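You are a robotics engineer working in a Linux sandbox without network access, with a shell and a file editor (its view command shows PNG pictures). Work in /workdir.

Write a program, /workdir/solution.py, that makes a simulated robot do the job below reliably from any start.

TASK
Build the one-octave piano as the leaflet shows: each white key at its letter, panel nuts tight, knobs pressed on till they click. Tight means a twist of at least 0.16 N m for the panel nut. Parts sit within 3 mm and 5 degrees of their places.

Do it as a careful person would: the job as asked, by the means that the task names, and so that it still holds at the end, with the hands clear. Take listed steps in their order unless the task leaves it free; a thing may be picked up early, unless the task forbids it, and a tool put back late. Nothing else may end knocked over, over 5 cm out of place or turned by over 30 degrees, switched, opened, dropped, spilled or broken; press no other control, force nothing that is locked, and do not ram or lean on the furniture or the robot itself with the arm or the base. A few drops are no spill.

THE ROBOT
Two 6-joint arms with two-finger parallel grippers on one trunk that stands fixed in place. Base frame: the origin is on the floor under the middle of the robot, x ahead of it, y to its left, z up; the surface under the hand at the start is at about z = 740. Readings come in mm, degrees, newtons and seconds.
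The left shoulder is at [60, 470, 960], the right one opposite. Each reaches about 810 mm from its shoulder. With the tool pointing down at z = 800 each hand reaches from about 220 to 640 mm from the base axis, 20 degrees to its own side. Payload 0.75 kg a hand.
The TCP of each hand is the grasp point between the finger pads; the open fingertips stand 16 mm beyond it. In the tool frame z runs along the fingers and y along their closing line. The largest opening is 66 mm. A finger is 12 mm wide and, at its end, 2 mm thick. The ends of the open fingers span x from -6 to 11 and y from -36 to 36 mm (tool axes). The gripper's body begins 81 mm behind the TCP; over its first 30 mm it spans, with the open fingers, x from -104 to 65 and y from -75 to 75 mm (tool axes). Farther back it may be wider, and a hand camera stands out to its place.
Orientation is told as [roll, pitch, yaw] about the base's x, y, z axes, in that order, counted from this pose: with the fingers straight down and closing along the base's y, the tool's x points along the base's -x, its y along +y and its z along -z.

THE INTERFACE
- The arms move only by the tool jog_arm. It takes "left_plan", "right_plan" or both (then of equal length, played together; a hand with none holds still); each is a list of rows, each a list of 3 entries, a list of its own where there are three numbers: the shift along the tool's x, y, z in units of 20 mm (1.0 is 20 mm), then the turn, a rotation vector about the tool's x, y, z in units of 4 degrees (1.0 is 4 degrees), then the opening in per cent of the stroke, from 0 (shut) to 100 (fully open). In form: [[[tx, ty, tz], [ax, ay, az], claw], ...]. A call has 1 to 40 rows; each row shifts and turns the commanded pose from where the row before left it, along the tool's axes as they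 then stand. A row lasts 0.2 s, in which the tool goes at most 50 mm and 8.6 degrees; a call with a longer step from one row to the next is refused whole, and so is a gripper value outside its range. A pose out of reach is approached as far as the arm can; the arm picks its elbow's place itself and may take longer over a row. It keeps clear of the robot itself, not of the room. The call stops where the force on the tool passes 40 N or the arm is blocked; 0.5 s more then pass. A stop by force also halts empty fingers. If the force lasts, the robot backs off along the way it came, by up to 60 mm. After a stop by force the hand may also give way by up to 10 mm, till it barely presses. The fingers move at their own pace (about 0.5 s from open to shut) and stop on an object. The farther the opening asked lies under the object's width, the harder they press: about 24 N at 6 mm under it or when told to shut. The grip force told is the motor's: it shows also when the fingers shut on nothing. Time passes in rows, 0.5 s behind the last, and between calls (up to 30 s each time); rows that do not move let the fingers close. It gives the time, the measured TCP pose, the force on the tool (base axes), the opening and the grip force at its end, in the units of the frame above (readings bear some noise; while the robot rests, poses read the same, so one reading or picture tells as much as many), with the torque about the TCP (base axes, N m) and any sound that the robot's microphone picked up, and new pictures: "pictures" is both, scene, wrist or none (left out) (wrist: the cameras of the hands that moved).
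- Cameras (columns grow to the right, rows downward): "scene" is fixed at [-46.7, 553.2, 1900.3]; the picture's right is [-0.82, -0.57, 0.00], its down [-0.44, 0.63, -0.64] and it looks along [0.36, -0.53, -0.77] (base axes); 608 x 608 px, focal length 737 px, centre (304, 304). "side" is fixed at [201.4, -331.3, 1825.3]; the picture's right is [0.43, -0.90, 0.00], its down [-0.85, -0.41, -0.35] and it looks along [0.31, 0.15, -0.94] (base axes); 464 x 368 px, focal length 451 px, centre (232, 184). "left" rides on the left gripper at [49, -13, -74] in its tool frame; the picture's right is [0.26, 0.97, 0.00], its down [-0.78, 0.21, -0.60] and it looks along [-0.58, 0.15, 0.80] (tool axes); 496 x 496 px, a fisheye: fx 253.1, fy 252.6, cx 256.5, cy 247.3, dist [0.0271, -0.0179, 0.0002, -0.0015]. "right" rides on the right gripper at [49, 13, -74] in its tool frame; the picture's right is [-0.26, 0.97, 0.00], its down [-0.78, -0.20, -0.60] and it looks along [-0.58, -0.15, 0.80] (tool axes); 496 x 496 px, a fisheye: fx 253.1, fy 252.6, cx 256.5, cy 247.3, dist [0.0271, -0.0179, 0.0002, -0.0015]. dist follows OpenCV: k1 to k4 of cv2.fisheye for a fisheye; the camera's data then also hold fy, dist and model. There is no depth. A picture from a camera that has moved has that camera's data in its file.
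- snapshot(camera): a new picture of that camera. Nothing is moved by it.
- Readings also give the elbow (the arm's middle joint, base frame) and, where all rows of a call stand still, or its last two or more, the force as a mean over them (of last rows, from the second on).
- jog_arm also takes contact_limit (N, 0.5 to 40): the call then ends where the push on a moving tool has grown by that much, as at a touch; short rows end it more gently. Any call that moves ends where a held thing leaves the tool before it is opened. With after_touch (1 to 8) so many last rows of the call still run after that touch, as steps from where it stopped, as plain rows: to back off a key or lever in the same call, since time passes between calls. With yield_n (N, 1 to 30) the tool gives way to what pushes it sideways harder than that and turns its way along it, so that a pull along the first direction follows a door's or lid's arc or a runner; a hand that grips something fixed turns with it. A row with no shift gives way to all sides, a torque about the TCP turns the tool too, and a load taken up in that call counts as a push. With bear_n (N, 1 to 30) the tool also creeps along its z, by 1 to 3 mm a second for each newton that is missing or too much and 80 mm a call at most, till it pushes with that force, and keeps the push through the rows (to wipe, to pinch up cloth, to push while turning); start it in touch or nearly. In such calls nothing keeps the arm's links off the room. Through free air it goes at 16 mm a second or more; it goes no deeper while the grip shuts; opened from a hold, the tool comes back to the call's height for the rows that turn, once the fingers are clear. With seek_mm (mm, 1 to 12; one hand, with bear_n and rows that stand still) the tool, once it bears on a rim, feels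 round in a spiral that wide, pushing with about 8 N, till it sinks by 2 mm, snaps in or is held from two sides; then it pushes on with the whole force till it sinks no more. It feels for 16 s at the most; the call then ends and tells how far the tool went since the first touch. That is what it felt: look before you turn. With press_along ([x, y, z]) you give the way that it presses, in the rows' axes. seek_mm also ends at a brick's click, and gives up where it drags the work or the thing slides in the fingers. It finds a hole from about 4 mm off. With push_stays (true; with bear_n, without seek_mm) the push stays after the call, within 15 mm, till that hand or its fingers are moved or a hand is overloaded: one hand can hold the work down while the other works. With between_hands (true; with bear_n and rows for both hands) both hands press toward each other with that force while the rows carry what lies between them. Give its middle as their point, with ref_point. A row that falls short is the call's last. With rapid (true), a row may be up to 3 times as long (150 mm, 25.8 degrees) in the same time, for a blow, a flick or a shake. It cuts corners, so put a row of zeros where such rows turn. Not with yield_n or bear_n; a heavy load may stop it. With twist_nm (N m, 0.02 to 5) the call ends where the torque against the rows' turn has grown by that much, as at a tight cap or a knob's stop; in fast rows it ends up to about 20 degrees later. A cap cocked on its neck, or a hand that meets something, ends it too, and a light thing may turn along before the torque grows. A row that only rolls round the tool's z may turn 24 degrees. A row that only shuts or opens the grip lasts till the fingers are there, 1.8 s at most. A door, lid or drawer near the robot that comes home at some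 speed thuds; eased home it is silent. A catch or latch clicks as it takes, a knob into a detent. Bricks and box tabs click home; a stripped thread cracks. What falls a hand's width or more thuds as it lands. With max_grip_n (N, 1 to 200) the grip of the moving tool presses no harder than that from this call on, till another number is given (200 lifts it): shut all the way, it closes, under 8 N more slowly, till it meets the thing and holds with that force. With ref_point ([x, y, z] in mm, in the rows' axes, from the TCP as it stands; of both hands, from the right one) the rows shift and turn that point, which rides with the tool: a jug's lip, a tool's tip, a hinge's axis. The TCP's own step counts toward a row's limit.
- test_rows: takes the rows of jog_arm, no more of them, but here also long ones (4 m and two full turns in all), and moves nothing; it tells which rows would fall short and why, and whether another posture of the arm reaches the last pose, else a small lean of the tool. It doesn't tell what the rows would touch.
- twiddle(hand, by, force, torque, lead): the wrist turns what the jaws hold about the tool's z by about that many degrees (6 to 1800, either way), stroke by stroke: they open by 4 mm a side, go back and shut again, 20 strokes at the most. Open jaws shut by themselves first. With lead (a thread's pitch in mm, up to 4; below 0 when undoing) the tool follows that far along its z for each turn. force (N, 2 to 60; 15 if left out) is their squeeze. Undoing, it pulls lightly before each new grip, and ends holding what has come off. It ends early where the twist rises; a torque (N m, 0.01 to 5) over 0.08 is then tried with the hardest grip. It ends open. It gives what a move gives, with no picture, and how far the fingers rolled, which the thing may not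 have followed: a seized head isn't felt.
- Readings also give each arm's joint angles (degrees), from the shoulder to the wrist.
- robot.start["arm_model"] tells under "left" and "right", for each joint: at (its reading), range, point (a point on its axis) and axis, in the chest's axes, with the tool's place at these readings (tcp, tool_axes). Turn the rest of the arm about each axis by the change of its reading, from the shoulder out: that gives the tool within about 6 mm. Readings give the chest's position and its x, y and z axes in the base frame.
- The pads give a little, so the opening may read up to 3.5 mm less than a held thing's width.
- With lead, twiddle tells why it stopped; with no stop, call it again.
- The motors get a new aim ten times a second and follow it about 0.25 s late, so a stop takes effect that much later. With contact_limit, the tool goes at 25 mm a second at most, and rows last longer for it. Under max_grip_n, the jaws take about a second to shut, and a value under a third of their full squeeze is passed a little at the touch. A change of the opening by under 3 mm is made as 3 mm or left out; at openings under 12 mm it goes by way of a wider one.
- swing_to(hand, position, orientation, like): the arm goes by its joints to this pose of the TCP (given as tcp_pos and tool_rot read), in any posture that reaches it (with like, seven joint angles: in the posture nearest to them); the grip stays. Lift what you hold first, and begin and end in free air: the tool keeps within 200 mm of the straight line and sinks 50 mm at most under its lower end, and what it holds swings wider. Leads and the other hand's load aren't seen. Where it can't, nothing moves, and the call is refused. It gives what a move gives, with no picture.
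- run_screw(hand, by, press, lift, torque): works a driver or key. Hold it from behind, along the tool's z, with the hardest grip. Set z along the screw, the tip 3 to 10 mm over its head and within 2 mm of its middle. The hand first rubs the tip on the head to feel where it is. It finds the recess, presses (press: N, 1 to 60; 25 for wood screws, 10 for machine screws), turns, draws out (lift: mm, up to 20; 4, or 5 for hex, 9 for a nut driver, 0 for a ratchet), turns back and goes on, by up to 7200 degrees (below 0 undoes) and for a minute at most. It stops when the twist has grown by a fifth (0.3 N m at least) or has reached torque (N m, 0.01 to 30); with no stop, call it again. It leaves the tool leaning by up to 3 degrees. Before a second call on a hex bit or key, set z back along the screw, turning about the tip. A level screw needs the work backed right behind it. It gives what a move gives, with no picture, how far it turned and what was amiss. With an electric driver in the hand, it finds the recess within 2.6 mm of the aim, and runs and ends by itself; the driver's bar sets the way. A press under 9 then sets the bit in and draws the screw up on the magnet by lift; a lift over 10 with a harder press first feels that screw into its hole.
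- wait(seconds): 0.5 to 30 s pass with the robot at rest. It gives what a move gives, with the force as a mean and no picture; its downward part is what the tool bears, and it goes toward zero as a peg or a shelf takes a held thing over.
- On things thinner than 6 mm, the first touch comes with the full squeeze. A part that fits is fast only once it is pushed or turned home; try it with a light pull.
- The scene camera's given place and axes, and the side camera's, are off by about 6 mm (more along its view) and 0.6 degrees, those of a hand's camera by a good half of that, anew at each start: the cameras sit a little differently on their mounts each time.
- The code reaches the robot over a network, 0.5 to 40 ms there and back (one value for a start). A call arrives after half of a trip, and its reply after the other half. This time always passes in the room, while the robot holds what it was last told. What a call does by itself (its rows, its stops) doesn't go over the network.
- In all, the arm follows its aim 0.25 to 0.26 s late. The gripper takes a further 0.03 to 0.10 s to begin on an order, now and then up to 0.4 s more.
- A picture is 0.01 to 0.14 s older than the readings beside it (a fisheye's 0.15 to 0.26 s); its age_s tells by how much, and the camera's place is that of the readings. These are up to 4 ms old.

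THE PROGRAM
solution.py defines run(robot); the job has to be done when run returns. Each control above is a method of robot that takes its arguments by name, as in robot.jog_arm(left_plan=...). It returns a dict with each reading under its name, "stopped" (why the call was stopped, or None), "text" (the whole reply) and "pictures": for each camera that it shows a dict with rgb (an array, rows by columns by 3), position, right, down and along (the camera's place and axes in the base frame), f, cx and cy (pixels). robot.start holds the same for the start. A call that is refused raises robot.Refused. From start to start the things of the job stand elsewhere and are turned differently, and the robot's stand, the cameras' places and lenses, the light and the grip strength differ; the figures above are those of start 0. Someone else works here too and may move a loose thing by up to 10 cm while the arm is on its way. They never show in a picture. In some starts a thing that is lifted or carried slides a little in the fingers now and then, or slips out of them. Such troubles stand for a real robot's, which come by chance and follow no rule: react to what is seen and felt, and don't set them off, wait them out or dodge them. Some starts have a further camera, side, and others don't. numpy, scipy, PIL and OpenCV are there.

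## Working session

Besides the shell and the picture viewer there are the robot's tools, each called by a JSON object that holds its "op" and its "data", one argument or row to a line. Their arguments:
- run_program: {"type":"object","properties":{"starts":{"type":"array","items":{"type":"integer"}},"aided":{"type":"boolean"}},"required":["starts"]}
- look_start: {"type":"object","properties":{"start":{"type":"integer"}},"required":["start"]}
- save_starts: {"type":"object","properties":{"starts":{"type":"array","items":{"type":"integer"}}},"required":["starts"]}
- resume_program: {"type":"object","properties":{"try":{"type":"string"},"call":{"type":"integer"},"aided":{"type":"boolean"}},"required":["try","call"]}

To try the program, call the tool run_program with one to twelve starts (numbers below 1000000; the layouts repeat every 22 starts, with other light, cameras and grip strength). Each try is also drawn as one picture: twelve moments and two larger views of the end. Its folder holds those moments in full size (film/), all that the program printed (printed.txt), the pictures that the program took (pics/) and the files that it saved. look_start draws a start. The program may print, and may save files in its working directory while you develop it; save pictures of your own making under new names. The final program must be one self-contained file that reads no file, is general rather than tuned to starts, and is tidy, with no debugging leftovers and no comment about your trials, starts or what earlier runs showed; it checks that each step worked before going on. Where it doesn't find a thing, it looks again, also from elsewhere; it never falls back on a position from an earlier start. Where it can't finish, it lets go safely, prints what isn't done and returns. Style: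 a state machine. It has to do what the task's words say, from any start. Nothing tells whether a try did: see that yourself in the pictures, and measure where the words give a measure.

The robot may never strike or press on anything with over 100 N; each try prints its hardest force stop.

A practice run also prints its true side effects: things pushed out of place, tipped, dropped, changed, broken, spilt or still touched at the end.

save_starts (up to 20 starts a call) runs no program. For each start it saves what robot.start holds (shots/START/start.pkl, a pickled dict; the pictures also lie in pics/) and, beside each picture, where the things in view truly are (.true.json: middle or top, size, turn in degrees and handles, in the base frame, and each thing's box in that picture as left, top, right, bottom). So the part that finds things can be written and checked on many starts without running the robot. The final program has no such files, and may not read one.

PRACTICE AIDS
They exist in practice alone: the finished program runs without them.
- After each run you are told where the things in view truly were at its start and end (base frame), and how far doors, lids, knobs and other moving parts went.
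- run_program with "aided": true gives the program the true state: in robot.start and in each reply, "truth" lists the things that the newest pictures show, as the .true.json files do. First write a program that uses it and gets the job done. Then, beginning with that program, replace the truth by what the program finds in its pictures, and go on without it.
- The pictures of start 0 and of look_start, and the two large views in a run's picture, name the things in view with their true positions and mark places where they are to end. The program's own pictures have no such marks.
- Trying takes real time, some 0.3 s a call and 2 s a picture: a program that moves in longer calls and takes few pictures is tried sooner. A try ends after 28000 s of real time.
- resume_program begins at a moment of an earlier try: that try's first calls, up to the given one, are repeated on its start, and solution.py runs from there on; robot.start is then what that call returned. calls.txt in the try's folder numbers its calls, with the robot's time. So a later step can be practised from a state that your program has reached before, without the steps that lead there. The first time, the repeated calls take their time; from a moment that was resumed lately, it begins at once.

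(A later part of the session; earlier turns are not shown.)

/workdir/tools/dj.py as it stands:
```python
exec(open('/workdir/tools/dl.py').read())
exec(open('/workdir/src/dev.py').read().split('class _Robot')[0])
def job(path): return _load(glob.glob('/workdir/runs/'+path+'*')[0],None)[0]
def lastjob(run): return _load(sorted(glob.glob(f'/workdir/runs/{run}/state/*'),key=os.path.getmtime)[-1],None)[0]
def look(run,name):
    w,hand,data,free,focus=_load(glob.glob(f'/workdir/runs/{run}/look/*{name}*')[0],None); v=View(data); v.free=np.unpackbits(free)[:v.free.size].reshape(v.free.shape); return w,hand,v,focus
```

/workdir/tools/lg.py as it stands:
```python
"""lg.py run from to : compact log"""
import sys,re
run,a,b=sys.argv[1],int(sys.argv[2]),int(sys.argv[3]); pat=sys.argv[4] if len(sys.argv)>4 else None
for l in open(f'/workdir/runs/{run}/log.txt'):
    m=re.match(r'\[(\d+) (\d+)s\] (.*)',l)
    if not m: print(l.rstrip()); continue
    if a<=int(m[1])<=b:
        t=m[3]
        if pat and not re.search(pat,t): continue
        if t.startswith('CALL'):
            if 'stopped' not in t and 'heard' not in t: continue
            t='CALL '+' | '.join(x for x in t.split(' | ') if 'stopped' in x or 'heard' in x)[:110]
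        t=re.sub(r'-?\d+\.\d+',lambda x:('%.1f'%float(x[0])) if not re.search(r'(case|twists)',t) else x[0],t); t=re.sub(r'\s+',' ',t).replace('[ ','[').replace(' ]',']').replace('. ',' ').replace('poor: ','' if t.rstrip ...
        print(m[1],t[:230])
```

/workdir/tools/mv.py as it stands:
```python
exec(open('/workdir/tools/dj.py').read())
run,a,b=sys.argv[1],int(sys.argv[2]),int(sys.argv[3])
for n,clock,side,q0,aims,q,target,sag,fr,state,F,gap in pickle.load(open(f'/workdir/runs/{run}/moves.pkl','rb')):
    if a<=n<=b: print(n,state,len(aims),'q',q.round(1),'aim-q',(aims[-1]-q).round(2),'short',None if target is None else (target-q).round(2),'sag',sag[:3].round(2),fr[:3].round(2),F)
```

{"op": "run_program", "data": {
  "starts": [22,23,24,26,27,28,29,31,32,34,37,39]
}}

```text
start 22: the program ran to its end; ended at 1861 s after 924 calls; force stops 0; side effects: none; picture: runs/029_start22/film.png
truly, at the start (base frame, mm): piano case middle [590.0, -127.0, 773.0], turned -92.0 degrees; contact board middle [455.0, -93.0, 745.0], turned -88.0 degrees; white piano key middle [570.0, -360.0, 752.0], turned -91.0 degrees; white piano key middle [406.0, 41.0, 752.0], turned -84.0 degrees; white piano key middle [626.0, 176.0, 752.0], turned -120.0 degrees; white piano key middle [608.0, -298.0, 752.0], turned -82.0 degrees; white piano key middle [425.0, -395.0, 752.0], turned -93.0 degrees; white piano key middle [631.0, 254.0, 752.0], turned -90.0 degrees; white piano key middle [404.0, -297.0, 752.0], turned 77.0 degrees; wide piano key middle [585.0, 40.0, 752.0], turned -98.0 degrees; black piano key middle [621.0, 91.0, 752.0], turned -88.0 degrees; black piano key middle [476.0, 97.0, 752.0], turned -98.0 degrees; black piano key middle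 [707.0, -426.0, 752.0], turned -55.0 degrees; black piano key middle [503.0, 217.0, 752.0], turned -72.0 degrees; black piano key middle [686.0, -522.0, 752.0], turned -10.0 degrees; top panel middle [366.0, -127.0, 758.0], turned -95.0 degrees
truly, at the end (base frame, mm): piano case middle [476.0, -248.0, 773.0], turned -98.0 degrees; contact board middle [444.0, -242.0, 755.0], turned -98.0 degrees; white piano key middle [477.0, -164.0, 772.0], turned -99.0 degrees; white piano key middle [473.0, -187.0, 772.0], turned -99.0 degrees; white piano key middle [471.0, -211.0, 772.0], turned -99.0 degrees; white piano key middle [467.0, -234.0, 772.0], turned -99.0 degrees; white piano key middle [464.0, -257.0, 772.0], turned -99.0 degrees; white piano key middle [461.0, -280.0, 772.0], turned -99.0 degrees; white piano key middle [457.0, -304.0, 772.0], turned -99.0 degrees; wide piano key middle [453.0, -327.0, 772.0], turned -99.0 degrees; black piano key middle [478.0, -298.0, 772.0], turned -98.0 degrees; black piano key middle [485.0, -245.0, 772.0], turned -98.0 degrees; black piano key middle [495.0, -176.0, 772.0], turned -98.0 degrees; black piano key middle [491.0, -204.0, 772.0], turned -98.0 degrees; black piano key middle [482.0, -272.0, 772.0], turned -98.0 degrees; top panel middle [528.0, -256.0, 790.0], turned -99.0 degrees
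key D: the right arm was stopped (stopped in row 4 (right hand): the held thing left the tool; the commanded pose is now the measured one)
key D: the right arm was stopped (stopped in row 7 (right hand): the held thing left the tool; the commanded pose is now the measured one)
key A: the left arm was stopped (stopped in row 5 (left hand): the held thing left the tool; the commanded pose is now the measured one)
The piano is built.

start 23: the program ran to its end; ended at 1685 s after 852 calls; force stops 0; side effects: none; picture: runs/029_start23/film.png
truly, at the start (base frame, mm): piano case middle [523.0, -177.0, 773.0], turned -94.0 degrees; contact board middle [383.0, -210.0, 745.0], turned -90.0 degrees; white piano key middle [542.0, -436.0, 752.0], turned -77.0 degrees; white piano key middle [380.0, 1.0, 752.0], turned -91.0 degrees; white piano key middle [508.0, 126.0, 752.0], turned 155.0 degrees; white piano key middle [556.0, -348.0, 752.0], turned -87.0 degrees; white piano key middle [380.0, -415.0, 752.0], turned -87.0 degrees; white piano key middle [626.0, 218.0, 752.0], turned 113.0 degrees; white piano key middle [330.0, -353.0, 752.0], turned -90.0 degrees; wide piano key middle [562.0, -17.0, 752.0], turned -90.0 degrees; black piano key middle [633.0, 68.0, 752.0], turned -179.0 degrees; black piano key middle [343.0, -62.0, 752.0], turned -93.0 degrees; black piano key middle [531.0, -517.0, 752.0], turned 106.0 degrees; black piano key middle [384.0, 85.0, 752.0], turned -68.0 degrees; black piano key middle [453.0, -565.0, 752.0], turned -2.0 degrees; top panel middle [298.0, -206.0, 758.0], turned -86.0 degrees
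truly, at the end (base frame, mm): piano case middle [450.0, -218.0, 773.0], turned -96.0 degrees; contact board middle [418.0, -215.0, 755.0], turned -95.0 degrees; white piano key middle [447.0, -135.0, 772.0], turned -96.0 degrees; white piano key middle [445.0, -159.0, 772.0], turned -96.0 degrees; white piano key middle [443.0, -182.0, 772.0], turned -96.0 degrees; white piano key middle [440.0, -205.0, 772.0], turned -96.0 degrees; white piano key middle [439.0, -229.0, 772.0], turned -96.0 degrees; white piano key middle [436.0, -252.0, 772.0], turned -96.0 degrees; white piano key middle [434.0, -276.0, 772.0], turned -96.0 degrees; wide piano key middle [431.0, -299.0, 772.0], turned -96.0 degrees; black piano key middle [454.0, -269.0, 772.0], turned -96.0 degrees; black piano key middle [466.0, -146.0, 772.0], turned -96.0 degrees; black piano key middle [459.0, -216.0, 772.0], turned -96.0 degrees; black piano key middle [457.0, -243.0, 772.0], turned -96.0 degrees; black piano key middle [464.0, -174.0, 772.0], turned -96.0 degrees; top panel middle [502.0, -223.0, 790.0], turned -96.0 degrees
The piano is built.

start 24: the program ran to its end; ended at 1680 s after 839 calls; force stops 0; side effects: none; picture: runs/029_start24/film.png
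truly, at the start (base frame, mm): piano case middle [572.0, -159.0, 773.0], turned -87.0 degrees; contact board middle [395.0, -126.0, 745.0], turned -93.0 degrees; white piano key middle [565.0, -371.0, 752.0], turned -87.0 degrees; white piano key middle [369.0, 26.0, 752.0], turned -95.0 degrees; white piano key middle [533.0, 146.0, 752.0], turned -79.0 degrees; white piano key middle [551.0, -320.0, 752.0], turned -97.0 degrees; white piano key middle [392.0, -362.0, 752.0], turned -88.0 degrees; white piano key middle [743.0, 247.0, 752.0], turned -30.0 degrees; white piano key middle [351.0, -293.0, 752.0], turned -102.0 degrees; wide piano key middle [514.0, 16.0, 752.0], turned -115.0 degrees; black piano key middle [674.0, 77.0, 752.0], turned -65.0 degrees; black piano key middle [381.0, 73.0, 752.0], turned -84.0 degrees; black piano key middle [589.0, -412.0, 752.0], turned -84.0 degrees; black piano key middle [409.0, 185.0, 752.0], turned -162.0 degrees; black piano key middle [674.0, -550.0, 752.0], turned -43.0 degrees; top panel middle [303.0, -132.0, 758.0], turned -92.0 degrees
truly, at the end (base frame, mm): piano case middle [439.0, -196.0, 773.0], turned -86.0 degrees; contact board middle [407.0, -199.0, 755.0], turned -86.0 degrees; white piano key middle [422.0, -115.0, 772.0], turned -86.0 degrees; white piano key middle [424.0, -138.0, 772.0], turned -86.0 degrees; white piano key middle [426.0, -162.0, 772.0], turned -86.0 degrees; white piano key middle [427.0, -185.0, 772.0], turned -86.0 degrees; white piano key middle [429.0, -208.0, 772.0], turned -86.0 degrees; white piano key middle [431.0, -233.0, 772.0], turned -85.0 degrees; white piano key middle [432.0, -256.0, 772.0], turned -86.0 degrees; wide piano key middle [434.0, -279.0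, 772.0], turned -86.0 degrees; black piano key middle [452.0, -246.0, 772.0], turned -86.0 degrees; black piano key middle [445.0, -151.0, 772.0], turned -86.0 degrees; black piano key middle [443.0, -123.0, 772.0], turned -86.0 degrees; black piano key middle [448.0, -193.0, 772.0], turned -86.0 degrees; black piano key middle [450.0, -219.0, 772.0], turned -86.0 degrees; top panel middle [493.0, -192.0, 790.0], turned -86.0 degrees
The piano is built.

start 26: the program ran to its end; ended at 1792 s after 880 calls; force stops 0; side effects: none; picture: runs/029_start26/film.png
truly, at the start (base frame, mm): piano case middle [574.0, -154.0, 773.0], turned -95.0 degrees; contact board middle [422.0, -156.0, 745.0], turned -93.0 degrees; white piano key middle [548.0, -359.0, 752.0], turned -86.0 degrees; white piano key middle [391.0, 23.0, 752.0], turned -95.0 degrees; white piano key middle [538.0, 139.0, 752.0], turned -91.0 degrees; white piano key middle [546.0, -315.0, 752.0], turned -91.0 degrees; white piano key middle [399.0, -377.0, 752.0], turned -70.0 degrees; white piano key middle [565.0, 223.0, 752.0], turned 47.0 degrees; white piano key middle [353.0, -290.0, 752.0], turned -93.0 degrees; wide piano key middle [630.0, 38.0, 752.0], turned -79.0 degrees; black piano key middle [548.0, 96.0, 752.0], turned -99.0 degrees; black piano key middle [365.0, 86.0, 752.0], turned 84.0 degrees; black piano key middle [575.0, -447.0, 752.0], turned 43.0 degrees; black piano key middle [395.0, 167.0, 752.0], turned -118.0 degrees; black piano key middle [530.0, -544.0, 752.0], turned 172.0 degrees; top panel middle [316.0, -128.0, 758.0], turned -94.0 degrees
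truly, at the end (base frame, mm): piano case middle [447.0, -208.0, 773.0], turned -100.0 degrees; contact board middle [415.0, -203.0, 755.0], turned -100.0 degrees; white piano key middle [451.0, -125.0, 772.0], turned -101.0 degrees; white piano key middle [447.0, -148.0, 772.0], turned -101.0 degrees; white piano key middle [443.0, -171.0, 772.0], turned -101.0 degrees; white piano key middle [438.0, -194.0, 772.0], turned -101.0 degrees; white piano key middle [434.0, -217.0, 772.0], turned -101.0 degrees; white piano key middle [430.0, -241.0, 772.0], turned -101.0 degrees; white piano key middle [426.0, -264.0, 772.0], turned -100.0 degrees; wide piano key middle [421.0, -287.0, 772.0], turned -100.0 degrees; black piano key middle [447.0, -259.0, 772.0], turned -100.0 degrees; black piano key middle [457.0, -207.0, 772.0], turned -101.0 degrees; black piano key middle [469.0, -138.0, 772.0], turned -101.0 degrees; black piano key middle [451.0, -233.0, 772.0], turned -100.0 degrees; black piano key middle [464.0, -166.0, 772.0], turned -100.0 degrees; top panel middle [499.0, -217.0, 790.0], turned -101.0 degrees
The piano is built.

start 27: the program ran to its end; ended at 1986 s after 1004 calls; force stops 0; side effects: none; picture: runs/029_start27/film.png
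truly, at the start (base frame, mm): piano case middle [618.0, -128.0, 773.0], turned -96.0 degrees; contact board middle [460.0, -186.0, 745.0], turned -87.0 degrees; white piano key middle [673.0, -385.0, 752.0], turned -85.0 degrees; white piano key middle [389.0, 35.0, 752.0], turned -100.0 degrees; white piano key middle [668.0, 145.0, 752.0], turned -83.0 degrees; white piano key middle [602.0, -308.0, 752.0], turned -107.0 degrees; white piano key middle [412.0, -363.0, 752.0], turned -92.0 degrees; white piano key middle [555.0, 275.0, 752.0], turned -103.0 degrees; white piano key middle [414.0, -319.0, 752.0], turned -93.0 degrees; wide piano key middle [602.0, 36.0, 752.0], turned -98.0 degrees; black piano key middle [663.0, 97.0, 752.0], turned -89.0 degrees; black piano key middle [534.0, 164.0, 752.0], turned -61.0 degrees; black piano key middle [729.0, -435.0, 752.0], turned -90.0 degrees; black piano key middle [371.0, 160.0, 752.0], turned 47.0 degrees; black piano key middle [648.0, -561.0, 752.0], turned -17.0 degrees; top panel middle [367.0, -164.0, 758.0], turned -99.0 degrees
truly, at the end (base frame, mm): piano case middle [480.0, -246.0, 773.0], turned -100.0 degrees; contact board middle [448.0, -240.0, 755.0], turned -100.0 degrees; white piano key middle [483.0, -163.0, 772.0], turned -101.0 degrees; white piano key middle [479.0, -186.0, 772.0], turned -100.0 degrees; white piano key middle [476.0, -209.0, 772.0], turned -101.0 degrees; white piano key middle [471.0, -232.0, 772.0], turned -101.0 degrees; white piano key middle [467.0, -255.0, 772.0], turned -100.0 degrees; white piano key middle [463.0, -279.0, 772.0], turned -101.0 degrees; white piano key middle [459.0, -302.0, 772.0], turned -100.0 degrees; wide piano key middle [454.0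, -325.0, 772.0], turned -101.0 degrees; black piano key middle [480.0, -297.0, 772.0], turned -100.0 degrees; black piano key middle [485.0, -271.0, 772.0], turned -100.0 degrees; black piano key middle [496.0, -204.0, 772.0], turned -100.0 degrees; black piano key middle [489.0, -244.0, 772.0], turned -100.0 degrees; black piano key middle [502.0, -176.0, 772.0], turned -100.0 degrees; top panel middle [532.0, -255.0, 790.0], turned -100.0 degrees
key G: the right arm was stopped (stopped in row 4 (right hand): the held thing left the tool; the commanded pose is now the measured one)
black key 3: it did not get down to the table
left nut: the fingers shut to 0.0 mm
left nut: the fingers shut to 0.0 mm
The piano is built.

start 28: the program ran to its end; ended at 714 s after 323 calls; force stops 0; side effects: none; picture: runs/029_start28/film.png
truly, at the start (base frame, mm): piano case middle [628.0, -118.0, 773.0], turned -91.0 degrees; contact board middle [498.0, -181.0, 745.0], turned -94.0 degrees; white piano key middle [572.0, -371.0, 752.0], turned -82.0 degrees; white piano key middle [413.0, 36.0, 752.0], turned -89.0 degrees; white piano key middle [631.0, 157.0, 752.0], turned -108.0 degrees; white piano key middle [646.0, -313.0, 752.0], turned -87.0 degrees; white piano key middle [423.0, -367.0, 752.0], turned -89.0 degrees; white piano key middle [643.0, 291.0, 752.0], turned 88.0 degrees; white piano key middle [420.0, -323.0, 752.0], turned -93.0 degrees; wide piano key middle [582.0, 35.0, 752.0], turned -96.0 degrees; black piano key middle [558.0, 85.0, 752.0], turned 96.0 degrees; black piano key middle [429.0, 77.0, 752.0], turned -84.0 degrees; black piano key middle [720.0, -464.0, 752.0], turned -40.0 degrees; black piano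 key middle [478.0, 184.0, 752.0], turned -176.0 degrees; black piano key middle [547.0, -539.0, 752.0], turned -168.0 degrees; top panel middle [364.0, -117.0, 758.0], turned -81.0 degrees
truly, at the end (base frame, mm): piano case middle [506.0, -182.0, 773.0], turned -84.0 degrees; contact board middle [475.0, -185.0, 755.0], turned -84.0 degrees; white piano key middle [486.0, -101.0, 772.0], turned -83.0 degrees; white piano key middle [489.0, -125.0, 772.0], turned -83.0 degrees; white piano key middle [491.0, -148.0, 772.0], turned -84.0 degrees; white piano key middle [494.0, -171.0, 772.0], turned -83.0 degrees; white piano key middle [497.0, -195.0, 772.0], turned -84.0 degrees; white piano key middle [643.0, 291.0, 752.0], turned 88.0 degrees; white piano key middle [420.0, -323.0, 752.0], turned -93.0 degrees; wide piano key middle [582.0, 35.0, 752.0], turned -96.0 degrees; black piano key middle [558.0, 85.0, 752.0], turned 96.0 degrees; black piano key middle [429.0, 77.0, 752.0], turned -84.0 degrees; black piano key middle [720.0, -464.0, 752.0], turned -40.0 degrees; black piano key middle [478.0, 184.0, 752.0], turned -176.0 degrees; black piano key middle [547.0, -539.0, 752.0], turned -168.0 degrees; top panel middle [364.0, -117.0, 758.0], turned -81.0 degrees
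key A: the left hand did not get where it was sent
key A: the left hand did not get where it was sent
key A: the left hand did not get where it was sent
key A: the left hand did not get where it was sent
key A: the left hand did not get where it was sent
key A: the left hand did not get where it was sent
key A: the left hand did not get where it was sent
key A: the left hand did not get where it was sent
key A: the left hand did not get where it was sent
Not done: key A, key B, wide key C, black key 1, black key 2, black key 3, black key 4, black key 5, top panel, left nut, right nut, red knob, yellow knob, green knob

start 29: the program ran to its end; ended at 1828 s after 855 calls; force stops 0; side effects: none; picture: runs/029_start29/film.png
truly, at the start (base frame, mm): piano case middle [591.0, -201.0, 773.0], turned -90.0 degrees; contact board middle [401.0, -196.0, 745.0], turned -84.0 degrees; white piano key middle [538.0, -417.0, 752.0], turned -91.0 degrees; white piano key middle [404.0, -12.0, 752.0], turned -92.0 degrees; white piano key middle [496.0, 108.0, 752.0], turned -100.0 degrees; white piano key middle [606.0, -361.0, 752.0], turned -93.0 degrees; white piano key middle [358.0, -414.0, 752.0], turned -96.0 degrees; white piano key middle [638.0, 198.0, 752.0], turned -10.0 degrees; white piano key middle [367.0, -346.0, 752.0], turned -74.0 degrees; wide piano key middle [572.0, -23.0, 752.0], turned -71.0 degrees; black piano key middle [584.0, 54.0, 752.0], turned -83.0 degrees; black piano key middle [352.0, 44.0, 752.0], turned -105.0 degrees; black piano key middle [532.0, -475.0, 752.0], turned 72.0 degrees; black piano key middle [482.0, 221.0, 752.0], turned 6.0 degrees; black piano key middle [502.0, -569.0, 752.0],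 turned -109.0 degrees; top panel middle [322.0, -174.0, 758.0], turned -90.0 degrees
truly, at the end (base frame, mm): piano case middle [515.0, -258.0, 773.0], turned -71.0 degrees; contact board middle [484.0, -268.0, 755.0], turned -71.0 degrees; white piano key middle [478.0, -184.0, 772.0], turned -71.0 degrees; white piano key middle [485.0, -206.0, 772.0], turned -71.0 degrees; white piano key middle [494.0, -228.0, 772.0], turned -71.0 degrees; white piano key middle [500.0, -251.0, 772.0], turned -71.0 degrees; white piano key middle [508.0, -273.0, 772.0], turned -71.0 degrees; white piano key middle [516.0, -296.0, 772.0], turned -72.0 degrees; white piano key middle [523.0, -318.0, 772.0], turned -71.0 degrees; wide piano key middle [531.0, -340.0, 772.0], turned -71.0 degrees; black piano key middle [539.0, -303.0, 772.0], turned -71.0 degrees; black piano key middle [523.0, -252.0, 772.0], turned -71.0 degrees; black piano key middle [509.0, -213.0, 772.0], turned -71.0 degrees; black piano key middle [532.0, -278.0, 772.0], turned -71.0 degrees; black piano key middle [501.0, -186.0, 772.0], turned -71.0 degrees; top panel middle [566.0, -241.0, 790.0], turned -71.0 degrees
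right nut: the right arm was stopped (stopped in row 5 (right hand): the held thing left the tool; the commanded pose is now the measured one)
Not done: right nut, red knob, yellow knob, green knob

start 31: the program ran to its end; ended at 1743 s after 864 calls; force stops 0; side effects: none; picture: runs/029_start31/film.png
truly, at the start (base frame, mm): piano case middle [530.0, -150.0, 773.0], turned -85.0 degrees; contact board middle [395.0, -124.0, 745.0], turned -90.0 degrees; white piano key middle [562.0, -377.0, 752.0], turned -84.0 degrees; white piano key middle [375.0, 19.0, 752.0], turned -90.0 degrees; white piano key middle [556.0, 140.0, 752.0], turned -83.0 degrees; white piano key middle [565.0, -316.0, 752.0], turned -83.0 degrees; white piano key middle [403.0, -363.0, 752.0], turned -86.0 degrees; white piano key middle [654.0, 279.0, 752.0], turned 136.0 degrees; white piano key middle [353.0, -308.0, 752.0], turned -93.0 degrees; wide piano key middle [614.0, 11.0, 752.0], turned -86.0 degrees; black piano key middle [633.0, 67.0, 752.0], turned -77.0 degrees; black piano key middle [440.0, 54.0, 752.0], turned -88.0 degrees; black piano key middle [686.0, -374.0, 752.0], turned -59.0 degrees; black piano key middle [369.0, 169.0, 752.0], turned -169.0 degrees; black piano key middle [664.0, -488.0, 752.0], turned -33.0 degrees; top panel middle [302.0, -153.0, 758.0], turned -83.0 degrees
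truly, at the end (base frame, mm): piano case middle [455.0, -205.0, 773.0], turned -84.0 degrees; contact board middle [423.0, -209.0, 755.0], turned -84.0 degrees; white piano key middle [436.0, -124.0, 772.0], turned -85.0 degrees; white piano key middle [438.0, -147.0, 772.0], turned -85.0 degrees; white piano key middle [441.0, -171.0, 772.0], turned -85.0 degrees; white piano key middle [443.0, -194.0, 772.0], turned -85.0 degrees; white piano key middle [446.0, -218.0, 772.0], turned -85.0 degrees; white piano key middle [447.0, -241.0, 772.0], turned -85.0 degrees; white piano key middle [450.0, -265.0, 772.0], turned -84.0 degrees; wide piano key middle [453.0, -288.0, 772.0], turned -84.0 degrees; black piano key middle [469.0, -254.0, 772.0], turned -84.0 degrees; black piano key middle [460.0, -160.0, 772.0], turned -85.0 degrees; black piano key middle [466.0, -227.0, 772.0], turned -84.0 degrees; black piano key middle [464.0, -201.0, 772.0], turned -84.0 degrees; black piano key middle [457.0, -131.0, 772.0], turned -84.0 degrees; top panel middle [508.0, -199.0, 790.0], turned -84.0 degrees
The piano is built.

start 32: the program ran to its end; ended at 2017 s after 1026 calls; force stops 0; side effects: none; picture: runs/029_start32/film.png
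truly, at the start (base frame, mm): piano case middle [620.0, -124.0, 773.0], turned -89.0 degrees; contact board middle [467.0, -131.0, 745.0], turned -84.0 degrees; white piano key middle [634.0, -365.0, 752.0], turned -91.0 degrees; white piano key middle [443.0, 38.0, 752.0], turned -77.0 degrees; white piano key middle [664.0, 127.0, 752.0], turned -92.0 degrees; white piano key middle [652.0, -289.0, 752.0], turned -83.0 degrees; white piano key middle [485.0, -363.0, 752.0], turned -77.0 degrees; white piano key middle [597.0, 216.0, 752.0], turned -98.0 degrees; white piano key middle [455.0, -298.0, 752.0], turned -97.0 degrees; wide piano key middle [619.0, 43.0, 752.0], turned -97.0 degrees; black piano key middle [608.0, 87.0, 752.0], turned -92.0 degrees; black piano key middle [482.0, 104.0, 752.0], turned -68.0 degrees; black piano key middle [619.0, -443.0, 752.0], turned -110.0 degrees; black piano key middle [382.0, 175.0, 752.0], turned -96.0 degrees; black piano key middle [610.0, -534.0, 752.0], turned -59.0 degrees; top panel middle [367.0, -137.0, 758.0], turned -94.0 degrees
truly, at the end (base frame, mm): piano case middle [488.0, -273.0, 773.0], turned -96.0 degrees; contact board middle [456.0, -271.0, 755.0], turned -96.0 degrees; white piano key middle [486.0, -190.0, 772.0], turned -96.0 degrees; white piano key middle [483.0, -214.0, 772.0], turned -96.0 degrees; white piano key middle [481.0, -237.0, 772.0], turned -96.0 degrees; white piano key middle [478.0, -261.0, 772.0], turned -96.0 degrees; white piano key middle [476.0, -284.0, 772.0], turned -96.0 degrees; white piano key middle [474.0, -308.0, 772.0], turned -96.0 degrees; white piano key middle [471.0, -331.0, 772.0], turned -96.0 degrees; wide piano key middle [469.0, -354.0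, 772.0], turned -96.0 degrees; black piano key middle [491.0, -325.0, 772.0], turned -96.0 degrees; black piano key middle [494.0, -298.0, 772.0], turned -96.0 degrees; black piano key middle [505.0, -202.0, 772.0], turned -95.0 degrees; black piano key middle [497.0, -272.0, 772.0], turned -96.0 degrees; black piano key middle [501.0, -230.0, 772.0], turned -95.0 degrees; top panel middle [541.0, -278.0, 790.0], turned -96.0 degrees
left nut: the fingers shut to 0.0 mm
left nut: the fingers shut to 0.0 mm
left nut: the fingers shut to 0.0 mm
The piano is built.

start 34: the program ran to its end; ended at 955 s after 476 calls; force stops 0; side effects: none; picture: runs/029_start34/film.png
truly, at the start (base frame, mm): piano case middle [615.0, -140.0, 773.0], turned 89.0 degrees; contact board middle [462.0, -135.0, 745.0], turned -83.0 degrees; white piano key middle [567.0, -372.0, 752.0], turned -91.0 degrees; white piano key middle [399.0, 52.0, 752.0], turned -91.0 degrees; white piano key middle [650.0, 158.0, 752.0], turned -95.0 degrees; white piano key middle [580.0, -300.0, 752.0], turned -80.0 degrees; white piano key middle [378.0, -364.0, 752.0], turned -89.0 degrees; white piano key middle [733.0, 249.0, 752.0], turned 127.0 degrees; white piano key middle [435.0, -316.0, 752.0], turned -89.0 degrees; wide piano key middle [580.0, 18.0, 752.0], turned -87.0 degrees; black piano key middle [648.0, 70.0, 752.0], turned -78.0 degrees; black piano key middle [490.0, 148.0, 752.0], turned 89.0 degrees; black piano key middle [691.0, -390.0, 752.0], turned 177.0 degrees; black piano key middle [493.0, 224.0, 752.0], turned -84.0 degrees; black piano key middle [601.0, -565.0, 752.0], turned -78.0 degrees; top panel middle [356.0, -167.0, 758.0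], turned -78.0 degrees
truly, at the end (base frame, mm): piano case middle [507.0, -172.0, 773.0], turned 107.0 degrees; contact board middle [539.0, -163.0, 755.0], turned 107.0 degrees; white piano key middle [542.0, -247.0, 772.0], turned 108.0 degrees; white piano key middle [535.0, -225.0, 772.0], turned 108.0 degrees; white piano key middle [529.0, -203.0, 772.0], turned 107.0 degrees; white piano key middle [521.0, -181.0, 772.0], turned 107.0 degrees; white piano key middle [514.0, -158.0, 772.0], turned 107.0 degrees; white piano key middle [508.0, -135.0, 772.0], turned 107.0 degrees; white piano key middle [435.0, -316.0, 752.0], turned -89.0 degrees; wide piano key middle [580.0, 18.0, 752.0], turned -87.0 degrees; black piano key middle [648.0, 70.0, 752.0], turned -78.0 degrees; black piano key middle [490.0, 148.0, 752.0], turned 89.0 degrees; black piano key middle [691.0, -390.0, 752.0], turned 177.0 degrees; black piano key middle [493.0, 224.0, 752.0], turned -84.0 degrees; black piano key middle [601.0, -565.0, 752.0], turned -78.0 degrees; top panel middle [356.0, -167.0, 758.0], turned -78.0 degrees
key B: the fingers did not get down round the key B
key B: the fingers did not get down round the key B
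key B: the fingers did not get down round the key B
key B: the fingers did not get down round the key B
key B: the fingers did not get down round the key B
key B: the fingers did not get down round the key B
key B: the fingers did not get down round the key B
key B: the fingers did not get down round the key B
key B: the fingers did not get down round the key B
Not done: key B, wide key C, black key 1, black key 2, black key 3, black key 4, black key 5, top panel, left nut, right nut, red knob, yellow knob, green knob

start 37: the program ran to its end; ended at 1785 s after 889 calls; force stops 0; side effects: none; picture: runs/029_start37/film.png
truly, at the start (base frame, mm): piano case middle [609.0, -145.0, 773.0], turned -98.0 degrees; contact board middle [460.0, -193.0, 745.0], turned -95.0 degrees; white piano key middle [664.0, -408.0, 752.0], turned -99.0 degrees; white piano key middle [435.0, 32.0, 752.0], turned 90.0 degrees; white piano key middle [587.0, 129.0, 752.0], turned -93.0 degrees; white piano key middle [612.0, -318.0, 752.0], turned -75.0 degrees; white piano key middle [429.0, -370.0, 752.0], turned 86.0 degrees; white piano key middle [583.0, 224.0, 752.0], turned 112.0 degrees; white piano key middle [423.0, -315.0, 752.0], turned -90.0 degrees; wide piano key middle [636.0, 34.0, 752.0], turned -91.0 degrees; black piano key middle [642.0, 86.0, 752.0], turned -94.0 degrees; black piano key middle [434.0, 85.0, 752.0], turned -103.0 degrees; black piano key middle [668.0, -476.0, 752.0], turned 53.0 degrees; black piano key middle [453.0, 196.0, 752.0], turned -9.0 degrees; black piano key middle [553.0, -549.0, 752.0], turned 159.0 degrees; top panel middle [365.0, -159.0, 758.0], turned -87.0 degrees
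truly, at the end (base frame, mm): piano case middle [492.0, -248.0, 773.0], turned -93.0 degrees; contact board middle [460.0, -246.0, 755.0], turned -93.0 degrees; white piano key middle [485.0, -165.0, 772.0], turned -94.0 degrees; white piano key middle [484.0, -188.0, 772.0], turned -94.0 degrees; white piano key middle [482.0, -212.0, 772.0], turned -94.0 degrees; white piano key middle [481.0, -235.0, 772.0], turned -93.0 degrees; white piano key middle [480.0, -259.0, 772.0], turned -94.0 degrees; white piano key middle [479.0, -283.0, 772.0], turned -94.0 degrees; white piano key middle [478.0, -306.0, 772.0], turned -94.0 degrees; wide piano key middle [476.0, -330.0, 772.0], turned -93.0 degrees; black piano key middle [499.0, -299.0, 772.0], turned -93.0 degrees; black piano key middle [500.0, -272.0, 772.0], turned -93.0 degrees; black piano key middle [504.0, -175.0, 772.0], turned -93.0 degrees; black piano key middle [501.0, -245.0, 772.0], turned -93.0 degrees; black piano key middle [503.0, -204.0, 772.0], turned -93.0 degrees; top panel middle [545.0, -251.0, 790.0], turned -93.0 degrees
The piano is built.

start 39: the program ran to its end; ended at 1767 s after 886 calls; force stops 0; side effects: none; picture: runs/029_start39/film.png
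truly, at the start (base frame, mm): piano case middle [610.0, -117.0, 773.0], turned 86.0 degrees; contact board middle [455.0, -136.0, 745.0], turned 99.0 degrees; white piano key middle [585.0, -368.0, 752.0], turned -83.0 degrees; white piano key middle [429.0, 43.0, 752.0], turned -90.0 degrees; white piano key middle [587.0, 165.0, 752.0], turned -65.0 degrees; white piano key middle [590.0, -311.0, 752.0], turned 91.0 degrees; white piano key middle [411.0, -375.0, 752.0], turned -100.0 degrees; white piano key middle [677.0, 274.0, 752.0], turned -115.0 degrees; white piano key middle [415.0, -304.0, 752.0], turned -99.0 degrees; wide piano key middle [624.0, 44.0, 752.0], turned -85.0 degrees; black piano key middle [633.0, 92.0, 752.0], turned -85.0 degrees; black piano key middle [438.0, 94.0, 752.0], turned -93.0 degrees; black piano key middle [598.0, -421.0, 752.0], turned -106.0 degrees; black piano key middle [445.0, 184.0, 752.0], turned -99.0 degrees; black piano key middle [535.0, -543.0, 752.0], turned 18.0 degrees; top panel middle [349.0, -130.0, 758.0], turned -90.0 degrees
truly, at the end (base frame, mm): piano case middle [479.0, -158.0, 773.0], turned 74.0 degrees; contact board middle [510.0, -167.0, 755.0], turned 74.0 degrees; white piano key middle [468.0, -240.0, 772.0], turned 75.0 degrees; white piano key middle [474.0, -218.0, 772.0], turned 75.0 degrees; white piano key middle [481.0, -195.0, 772.0], turned 75.0 degrees; white piano key middle [487.0, -172.0, 772.0], turned 75.0 degrees; white piano key middle [493.0, -150.0, 772.0], turned 75.0 degrees; white piano key middle [500.0, -127.0, 772.0], turned 75.0 degrees; white piano key middle [506.0, -105.0, 772.0], turned 74.0 degrees; wide piano key middle [512.0, -82.0, 772.0],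 turned 74.0 degrees; black piano key middle [484.0, -107.0, 772.0], turned 74.0 degrees; black piano key middle [477.0, -133.0, 772.0], turned 75.0 degrees; black piano key middle [458.0, -198.0, 772.0], turned 74.0 degrees; black piano key middle [470.0, -159.0, 772.0], turned 74.0 degrees; black piano key middle [450.0, -226.0, 772.0], turned 74.0 degrees; top panel middle [428.0, -144.0, 790.0], turned 75.0 degrees
left nut: the fingers shut to 0.0 mm
Not done: left nut, right nut, red knob, yellow knob, green knob
```

```bash
cd /workdir; python tools/st.py 029 | sed -e 's/; real.*:://' -e 's/stopped in row.*hand//' | cut -c1-520 | sed -E 's/(\{[0-9]+ (left hand did not|fingers did not)[^}]*\} ){3,}/{...} /'
```

```text
start22 924/1861s  real 1813 s, cpu 107 s :: board pull pull C D {113 (held thing left tool} D {125 (held thing left tool} D > E > F G > {274 left (held thing left tool} FIND276 > A B > W b1 > b2 > b3 > b4 > b5 pull pull panel leftN tw0.23 rightN tw0.25 red yellow > green
start23 852/1685s  real 1663 s, cpu 103 s :: board pull C D > E F G > A B > W b1 b2 b3 b4 b4 > b5 pull pull panel leftN tw0.21 rightN tw0.26 red yellow > green
start24 839/1680s  real 1690 s, cpu 101 s :: board pull pull C D > E F G > A B > W b1 b2 > b3 > b4 > b5 pull panel leftN tw0.28 > rightN tw0.21 red yellow > green
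start26 880/1792s  real 1792 s, cpu 108 s :: board pull pull [73 -green knob] C D > E F G > A B > W b1 b2 > b3 > b4 > b5 pull pull panel leftN tw0.24 rightN tw0.33 red*5 yellow > green
start27 1004/1986s  real 1928 s, cpu 119 s :: pull board pull pull C D > E F {224 (held thing left tool} G > A B > W pull b1*2 b2 > {449 it did not get down to table} > b3 > b4 > b5 pull pull panel leftN tw0.10 {713 fingers shut to 0.0 mm} tw0.15 {742 fingers shut to 0.0 mm} tw0.21 > rightN tw0.25 > red*2 yellow > green
start28 323/714s  real 694 s, cpu 80 s :: pull [52 -key A] board pull pull C D > E > F [226 -key G] FIND226 G FIND257 {262 left hand did not get where it was sent} FIND264 {269 left hand did not get where it was sent} FIND271 {276 left hand did not get where it was sent} FIND278 {283 left hand did not get where it was sent} FIND285 {290 left hand did not get where it was sent} FIND292 {297 left hand did not get where it was sent} FIND299 {304 left hand did not get where it was sent} FIND306 {311 left hand did not g
start29 855/1828s  real 1894 s, cpu 110 s :: board pull C [82 -key F] D > E F G > A B > W pull b1 b2 b3 > b4 > b5 panel leftN tw0.28 rightN {627 (held thing left tool} [632 -yellow knob] rightN
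start31 864/1743s  real 1693 s, cpu 101 s :: board pull C D > E F G > A B > W b1 > b2 > b3 > b4 > b5 pull pull panel leftN tw0.24 rightN tw0.22 red*2 yellow > green
start32 1026/2017s  real 1934 s, cpu 126 s :: pull board pull C [107 -green knob] pull D > E > F G > A B > W pull b1 b2 > b3 > b4 > b5 pull pull > pull panel leftN tw0.17 {743 fingers shut to 0.0 mm} tw0.16 {768 fingers shut to 0.0 mm} tw0.14 {793 fingers shut to 0.0 mm} tw0.04 > rightN tw0.26 red yellow > green
start34 476/955s  real 841 s, cpu 79 s :: pull > pull board C > D pull > E F G > A {...} {471 fingers did not get down round key B}
start37 889/1785s  real 1787 s, cpu 107 s :: board pull pull C D > E > F [205 -right nut] G > A B > W b1 b2 > b3 > b4 > b5 pull pull panel leftN*2 tw0.21 rightN tw0.26 > red yellow > green
start39 886/1767s  real 1640 s, cpu 110 s :: pull board pull C*2 > D > E F G > A pull B > W b1*2 b2 > b3 > b4 > b5 panel leftN tw0.19 {709 fingers shut to 0.0 mm} tw0.11
```

```bash
cd /workdir; n=$(grep -m1 TROUBLE runs/029_start28/log.txt | grep -o -E '^\[[0-9]+' | tr -d '['); python tools/lg.py 029_start28 $((n-5)) $((n+5)) | cut -c1-170;  python tools/mv.py 029_start28 $((n-3)) $((n)) | cut -c1-220; n=$(grep -m1 TROUBLE runs/029_start34/log.txt | grep -o -E '^\[[0-9]+' | tr -d '['); python tools/lg.py 029_start34 $((n-20)) $((n+12)) | cut -c1-170;  python tools/mv.py 029_start34 $((n-5)) $((n-1)) | cut -c1-220
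```

```text
257 look 0257_067 r 0.8s jump 0.2 case 0.80/1301 key G 0.88/145 
257  seated [0.1 0.2 0.1 0.1 0.1 -0.1] 0.9/145
257 FIND key A 
262  TROUBLE the left hand did not get where it was sent
262 RECOVER key A 
264 look 0264_068 l 0.6s jump 0.6 case 0.82/365 
264 FIND key A 
260 FIND 42 q [-50.1  69.1  17.7   0.6  93.4 -52.9] aim-q [-0.05  1.92 -5.74 -0.28  2.76  0.25] short [ 0.07  2.95 -6.72 -0.19  3.76  0.28] sag [ 0.03 -0.99 -0.41] [0.15 0.65 0.48] [-4.5, 4.5, 1.1]
262 FIND 22 q [-50.   70.5  14.8   0.5  94.9 -52.9] aim-q [ 0.06 -0.19 -2.92 -0.08  1.43  0.35] short [ 0.03  1.49 -3.89 -0.03  2.26  0.24] sag [ 0.03 -0.99 -0.41] [0.15 0.65 0.48] [1.7, -1.6, 0.1]
319  h 1.4 [0.1 0.0 -0.2 0.1 0.0 -0.3] [-4.5 -2.8 1.3] 11.2
320  h 0.0 [-0.0 -0.1 0.4 0.1 -0.1 0.4] [-2 -1.5 3.3] 11.2
320 look 0320_076 r 0.2s jump 0.1 case 0.71/764 key A 0.72/100 
320  in hand [0.5 -0.0 -0.1 -0.1 -0.2 -0.1] to seat [0.1 -0.2 0.4 0.1 0 0.1]
320  sockets [-0.0 -0.2 0.5 0.1 -0.2 0.4]
322 CHECK key A 
324 look 0324_077 r 0.3s jump 0.3 case 0.75/1303 key A 0.88/142 
324  seated [0.2 -0.2 0.0 -0.0 0.1 0.3] 0.9/142
324 PICK key B right tip [5.1 3 3.] lean -0 head -90 span 13 open 25 
326 look 0326_078 r 0.3s jump 0.2 case 0.53/175 key B 0.81/139 
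330  down [0.4 0.4 -3.6]
334  down [-0.0 0.6 -3.5]
338  down [0.4 0.4 -3.6]
339  TROUBLE the fingers did not get down round the key B
339 RECOVER key B 
341 look 0341_079 r 0.1s jump 0.2 case 0.62/178 
341 PICK key B right tip [5.1 3 3.] lean -0 head -90 span 13 open 25 
344 look 0344_080 r 0.1s jump 0.2 case 0.55/161 key B 0.79/137 
348  down [0.3 0.6 -3.9]
334 PICK 2 q [ 20.3  30.5 108.3   4.1  38.9  16.8] aim-q [-0.09  0.28 -0.69  0.06 -0.09  1.31] short [ 0.02  0.57 -0.15 -0.27 -0.2   1.45] sag [-0.01 -1.1  -0.27] [0.1  0.8  0.27] [-10.6, -3.8, 13.2]
335 PICK 5 q [ 21.   26.5 109.7   1.7  39.7  20.2] aim-q [ 0.38 -1.82  0.2  -0.57 -0.18  1.08] short [ 0.3   0.08  0.2  -0.67 -0.29  1.08] sag [-0.01 -1.1  -0.27] [0.1  0.8  0.27] [2.8, 0.3, -3.2]
336 PICK 2 q [ 20.8  28.2 109.5   2.5  38.9  19.9] aim-q [ 0.12 -0.16 -0.62 -0.16 -0.21  0.38] short [ 0.19  0.13 -0.08 -0.49 -0.06  0.38] sag [-0.01 -1.1  -0.27] [0.1  0.8  0.27] [-1.9, -0.1, 2.3]
337 PICK 2 q [ 20.6  29.9 108.8   3.   38.7  19.2] aim-q [-0.05 -0.29 -0.55  0.11 -0.2  -0.04] short [ 0.06 -0.03  0.01 -0.09 -0.04  0.06] sag [-0.01 -1.07 -0.28] [0.1  0.81 0.28] [-3.3, -1.4, 1.5]
338 PICK 2 q [ 20.4  30.5 108.2   4.   39.2  17. ] aim-q [-0.07  0.28 -0.64 -0.07 -0.33  1.22] short [ 0.01  0.56 -0.09 -0.22 -0.42  1.29] sag [ 0.02 -1.09 -0.28] [0.09 0.81 0.27] [-9.8, -3.1, 11.1]
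```

```bash
cd /workdir; python tools/lg.py 029_start39 690 745 | grep -v -E '^[0-9]+ look' | cut -c1-150;  python tools/mv.py 029_start39 698 709 | cut -c1-230 | sed -e 's/sag.*\] \[/[/'
```

```text
691 SCREW left nut 
692  nut [-0.0 0.1 1.6] miss [-0.8 -0.9 -0.7]
695  centred [1.2 -0.4 -0.2]
697 CALL stopped in row 33 (right hand): the torque grew by the amount asked; the commanded pose is now the measured on
702  twists [0.0, 0.0, 0.19, 0.16, 0.19, 0.05, 0.11]
704 SCREW left nut 
705  nut [-0.1 0.1 1.0] miss [-0.4 -4.5 -1.7]
708  centred [4.1 -3.3 -6.6]
709  TROUBLE the fingers shut to 0.0 mm
709 RECOVER left nut 
711 CHECK left nut 
713  seated [-0.1 0.1 0.9 -0.0 -0.1 0.] 0.7/58
720  down [-0.1 0.3 -0.6]
721 SCREW left nut 
722 CALL stopped in row 3 (right hand): the torque grew by the amount asked; the commanded pose is now the measured one
727  twists [0.0, 0.0, 0.15, 0.11, 0.08, 0.11, 0.03]
729 SCREW left nut 
730  nut [-0.1 0.0 0.9] miss [3.4 1.0 -2.4]
733  centred [0.8 -3.6 -7.0]
735 CALL stopped in row 6 (right hand): the held thing left the tool; the commanded pose is now the measured one
737 SCREW left nut 
738  nut [0.0 0.0 0.7] miss [11.4 8.0 -8.7]
741  centred [2.9 -2.9 -6.8]
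743 CALL stopped in row 3 (right hand): the held thing left the tool; the commanded pose is now the measured one
745 SCREW left nut 
703 SCREW 1 q [ 25.8  28.   99.6   0.9  51.6 131.4] aim-q [ 0.02 -0.98 -0.38 -0.12 -0.06  0.14] short None [3.1, 1.7, -5.6]
706 SCREW 2 q [  25.9   25.3  100.7   -0.6   50.9 -129.3] aim-q [ 0.22 -1.1   0.38 -0.22 -0.37  0.96] short [ 0.04  0.64  0.38  0.04 -0.18  0.67] [5.3, 1.8, -1.1]
707 SCREW 2 q [  25.7   26.   100.1   -0.2   51.  -129.9] aim-q [-0.13  0.52 -0.4   0.4   0.26  0.54] short [0.   0.75 0.38 0.37 0.16 0.53] [-2.5, -1.7, 0.3]
708 SCREW 2 q [  25.4   27.1   99.4    0.6   51.5 -130.5] aim-q [-0.16  0.32 -0.2   0.32  0.03  0.35] short [-0.02  0.55  0.58  0.29 -0.07  0.33] [-3.9, -1.6, 0.7]
```

```bash
cd /workdir; python tools/mv.py 029_start39 680 709 | cut -c1-230 | sed -e 's/sag.*\] \[/[/' | head -12; grep -E '^\[(697|722) ' runs/029_start39/log.txt | grep CALL | cut -c1-420; grep -h twists runs/02[79]_start*/log.txt | sed -e 's/.*twists .0.0, 0.0,//' | tr '\n' ' '
```

```text
682 SCREW 1 q [ 25.5  27.5  99.8   1.   51.9 129.7] aim-q [-0.04 -1.03 -0.37  0.03 -0.07 -0.14] short None [-1.3, -0.2, -1.2]
685 SCREW 2 q [  25.8   25.7  101.2   -0.    50.7 -129.2] aim-q [ 0.27 -1.69 -0.08 -0.68 -0.16  0.52] short [ 0.19  0.07 -0.06 -0.59  0.05  0.46] [5.3, 2.2, -1.7]
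686 SCREW 2 q [  25.8   26.6  100.5   -0.1   51.1 -129.1] aim-q [-0.23 -0.29 -0.72  0.23  0.15 -0.4 ] short [-0.12 -0.02  0.02  0.26  0.06 -0.39] [-3.4, -1.8, 0.5]
687 SCREW 2 q [  25.4   27.3  100.2    0.6   51.1 -130.2] aim-q [-0.22 -0.06 -0.96  0.34  0.45 -0.19] short [-0.07  0.22 -0.22  0.3   0.33 -0.06] [-4.4, -1.2, 0.3]
690 SCREW 1 q [ 25.4  27.7  99.7   1.   52.  129.7] aim-q [ 0.01 -1.02 -0.37 -0.1  -0.04  0.02] short None [0.0, -0.8, -0.4]
693 SCREW 2 q [  25.9   25.9  100.9   -0.5   50.9 -129. ] aim-q [ 0.21 -1.8   0.11 -0.43 -0.39  0.48] short [ 0.06 -0.08  0.16 -0.18 -0.22  0.32] [4.3, 2.6, -1.5]
694 SCREW 2 q [  25.6   26.5  100.7   -0.    50.9 -129.6] aim-q [-0.12 -0.14 -0.89  0.15  0.25  0.06] short [ 0.02  0.15 -0.19  0.17  0.21  0.08] [-4.4, -1.6, 0.4]
695 SCREW 2 q [  25.4   27.8   99.7    0.7   51.6 -130.2] aim-q [-0.13 -0.36 -0.49  0.2  -0.04 -0.04] short [ 0.   -0.13  0.29  0.17 -0.14 -0.06] [-3.8, -1.6, 1.5]
703 SCREW 1 q [ 25.8  28.   99.6   0.9  51.6 131.4] aim-q [ 0.02 -0.98 -0.38 -0.12 -0.06  0.14] short None [3.1, 1.7, -5.6]
706 SCREW 2 q [  25.9   25.3  100.7   -0.6   50.9 -129.3] aim-q [ 0.22 -1.1   0.38 -0.22 -0.37  0.96] short [ 0.04  0.64  0.38  0.04 -0.18  0.67] [5.3, 1.8, -1.1]
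707 SCREW 2 q [  25.7   26.   100.1   -0.2   51.  -129.9] aim-q [-0.13  0.52 -0.4   0.4   0.26  0.54] short [0.   0.75 0.38 0.37 0.16 0.53] [-2.5, -1.7, 0.3]
708 SCREW 2 q [  25.4   27.1   99.4    0.6   51.5 -130.5] aim-q [-0.16  0.32 -0.2   0.32  0.03  0.35] short [-0.02  0.55  0.58  0.29 -0.07  0.33] [-3.9, -1.6, 0.7]
[697 1491s] CALL jog_arm {'pictures': 'none', 'twist_nm': 0.14} right_ft_torque: [0.07, -0.03, -0.08] | right_finger_gap: 20.9 | right_grip_force: 26.6 | right joints allow a turn about the tool's z of: [50.0, -290.0] | stopped in row 33 (right hand): the torque grew by the amount asked; the commanded pose is now the measured one
[722 1528s] CALL jog_arm {'pictures': 'none', 'twist_nm': 0.14} right_ft_torque: [-0.02, 0.04, -0.1] | right_finger_gap: 20.9 | right_grip_force: 26.7 | right joints allow a turn about the tool's z of: [290.0, -60.0] | stopped in row 3 (right hand): the torque grew by the amount asked; the commanded pose is now the measured one
 0.18, 0.26, 0.27]  0.1, 0.31, 0.35]  0.14, 0.28, 0.31]  0.11, 0.23, 0.28, 0.3]  0.16, 0.21, 0.25, 0.21, 0.28]  0.18, 0.24, 0.24]  0.17, 0.15, 0.24, 0.25]  0.15, 0.19, 0.28, 0.21, 0.2]  0.16, 0.16, 0.22, 0.22, 0.23]  0.17, 0.25, 0.29]  0.19, 0.13, 0.13, 0.15, 0.22]  0.15, 0.27, 0.31]  0.15, 0.19, 0.19, 0.21, 0.25]  0.12, 0.18, 0.23, 0.23, 0.29]  0.12, 0.24, 0.29]  0.18, 0.22, 0.24, 0.26]  0.15, 0.22, 0.22, 0.26, 0.25]  0.16, 0.14, 0.25, 0.22, 0.25]  0.19, 0.16, 0.25, 0.25]  0.22, 0.21, 0.04, 0.07, 0.03]  0.17, 0.22, 0.16, 0.12, 0.04]  0.1, 0.18, 0.08, -0.04, -0.04]  0.16, 0.26, 0.23, 0.02, 0.0]  0.2, 0.27, 0.23, 0.21, 0.09]  0.14, 0.23, 0.25, 0.27]  0.17, 0.22, 0.18, 0.21, 0.19]  0.15, 0.26, 0.18, 0.23, 0.29]  0.19, 0.28, 0.34]  0.15, 0.19, 0.21, 0.21, 0.23]  0.18, 0.2, 0.24, 0.29]  0.21, 0.33, 0.37]  0.2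, 0.04, 0.1, 0.04, 0.03]  0.15, 0.17, -0.04, 0.04, 0.03]  0.15, 0.17, 0.22, 0.21, 0.21]  0.13, 0.18, 0.23, 0.25, 0.26]  0.21, 0.28, 0.29]  0.17, 0.24, 0.25]  0.2, 0.22, 0.22, 0.22, 0.29]  0.23, 0.17, 0.12, 0.08, -0.02]  0.04, 0.16, 0.14, 0.12, 0.17]  0.09, 0.11, 0.14, 0.16, 0.14]  -0.06, 0.05, -0.05, -0.06, 0.04]  0.15, 0.26, 0.32]  0.14, 0.22, 0.21, 0.2, 0.02]  0.19, 0.26, 0.26]  0.19, 0.16, 0.19, 0.05, 0.11]  0.15, 0.11, 0.08, 0.11, 0.03] 
```

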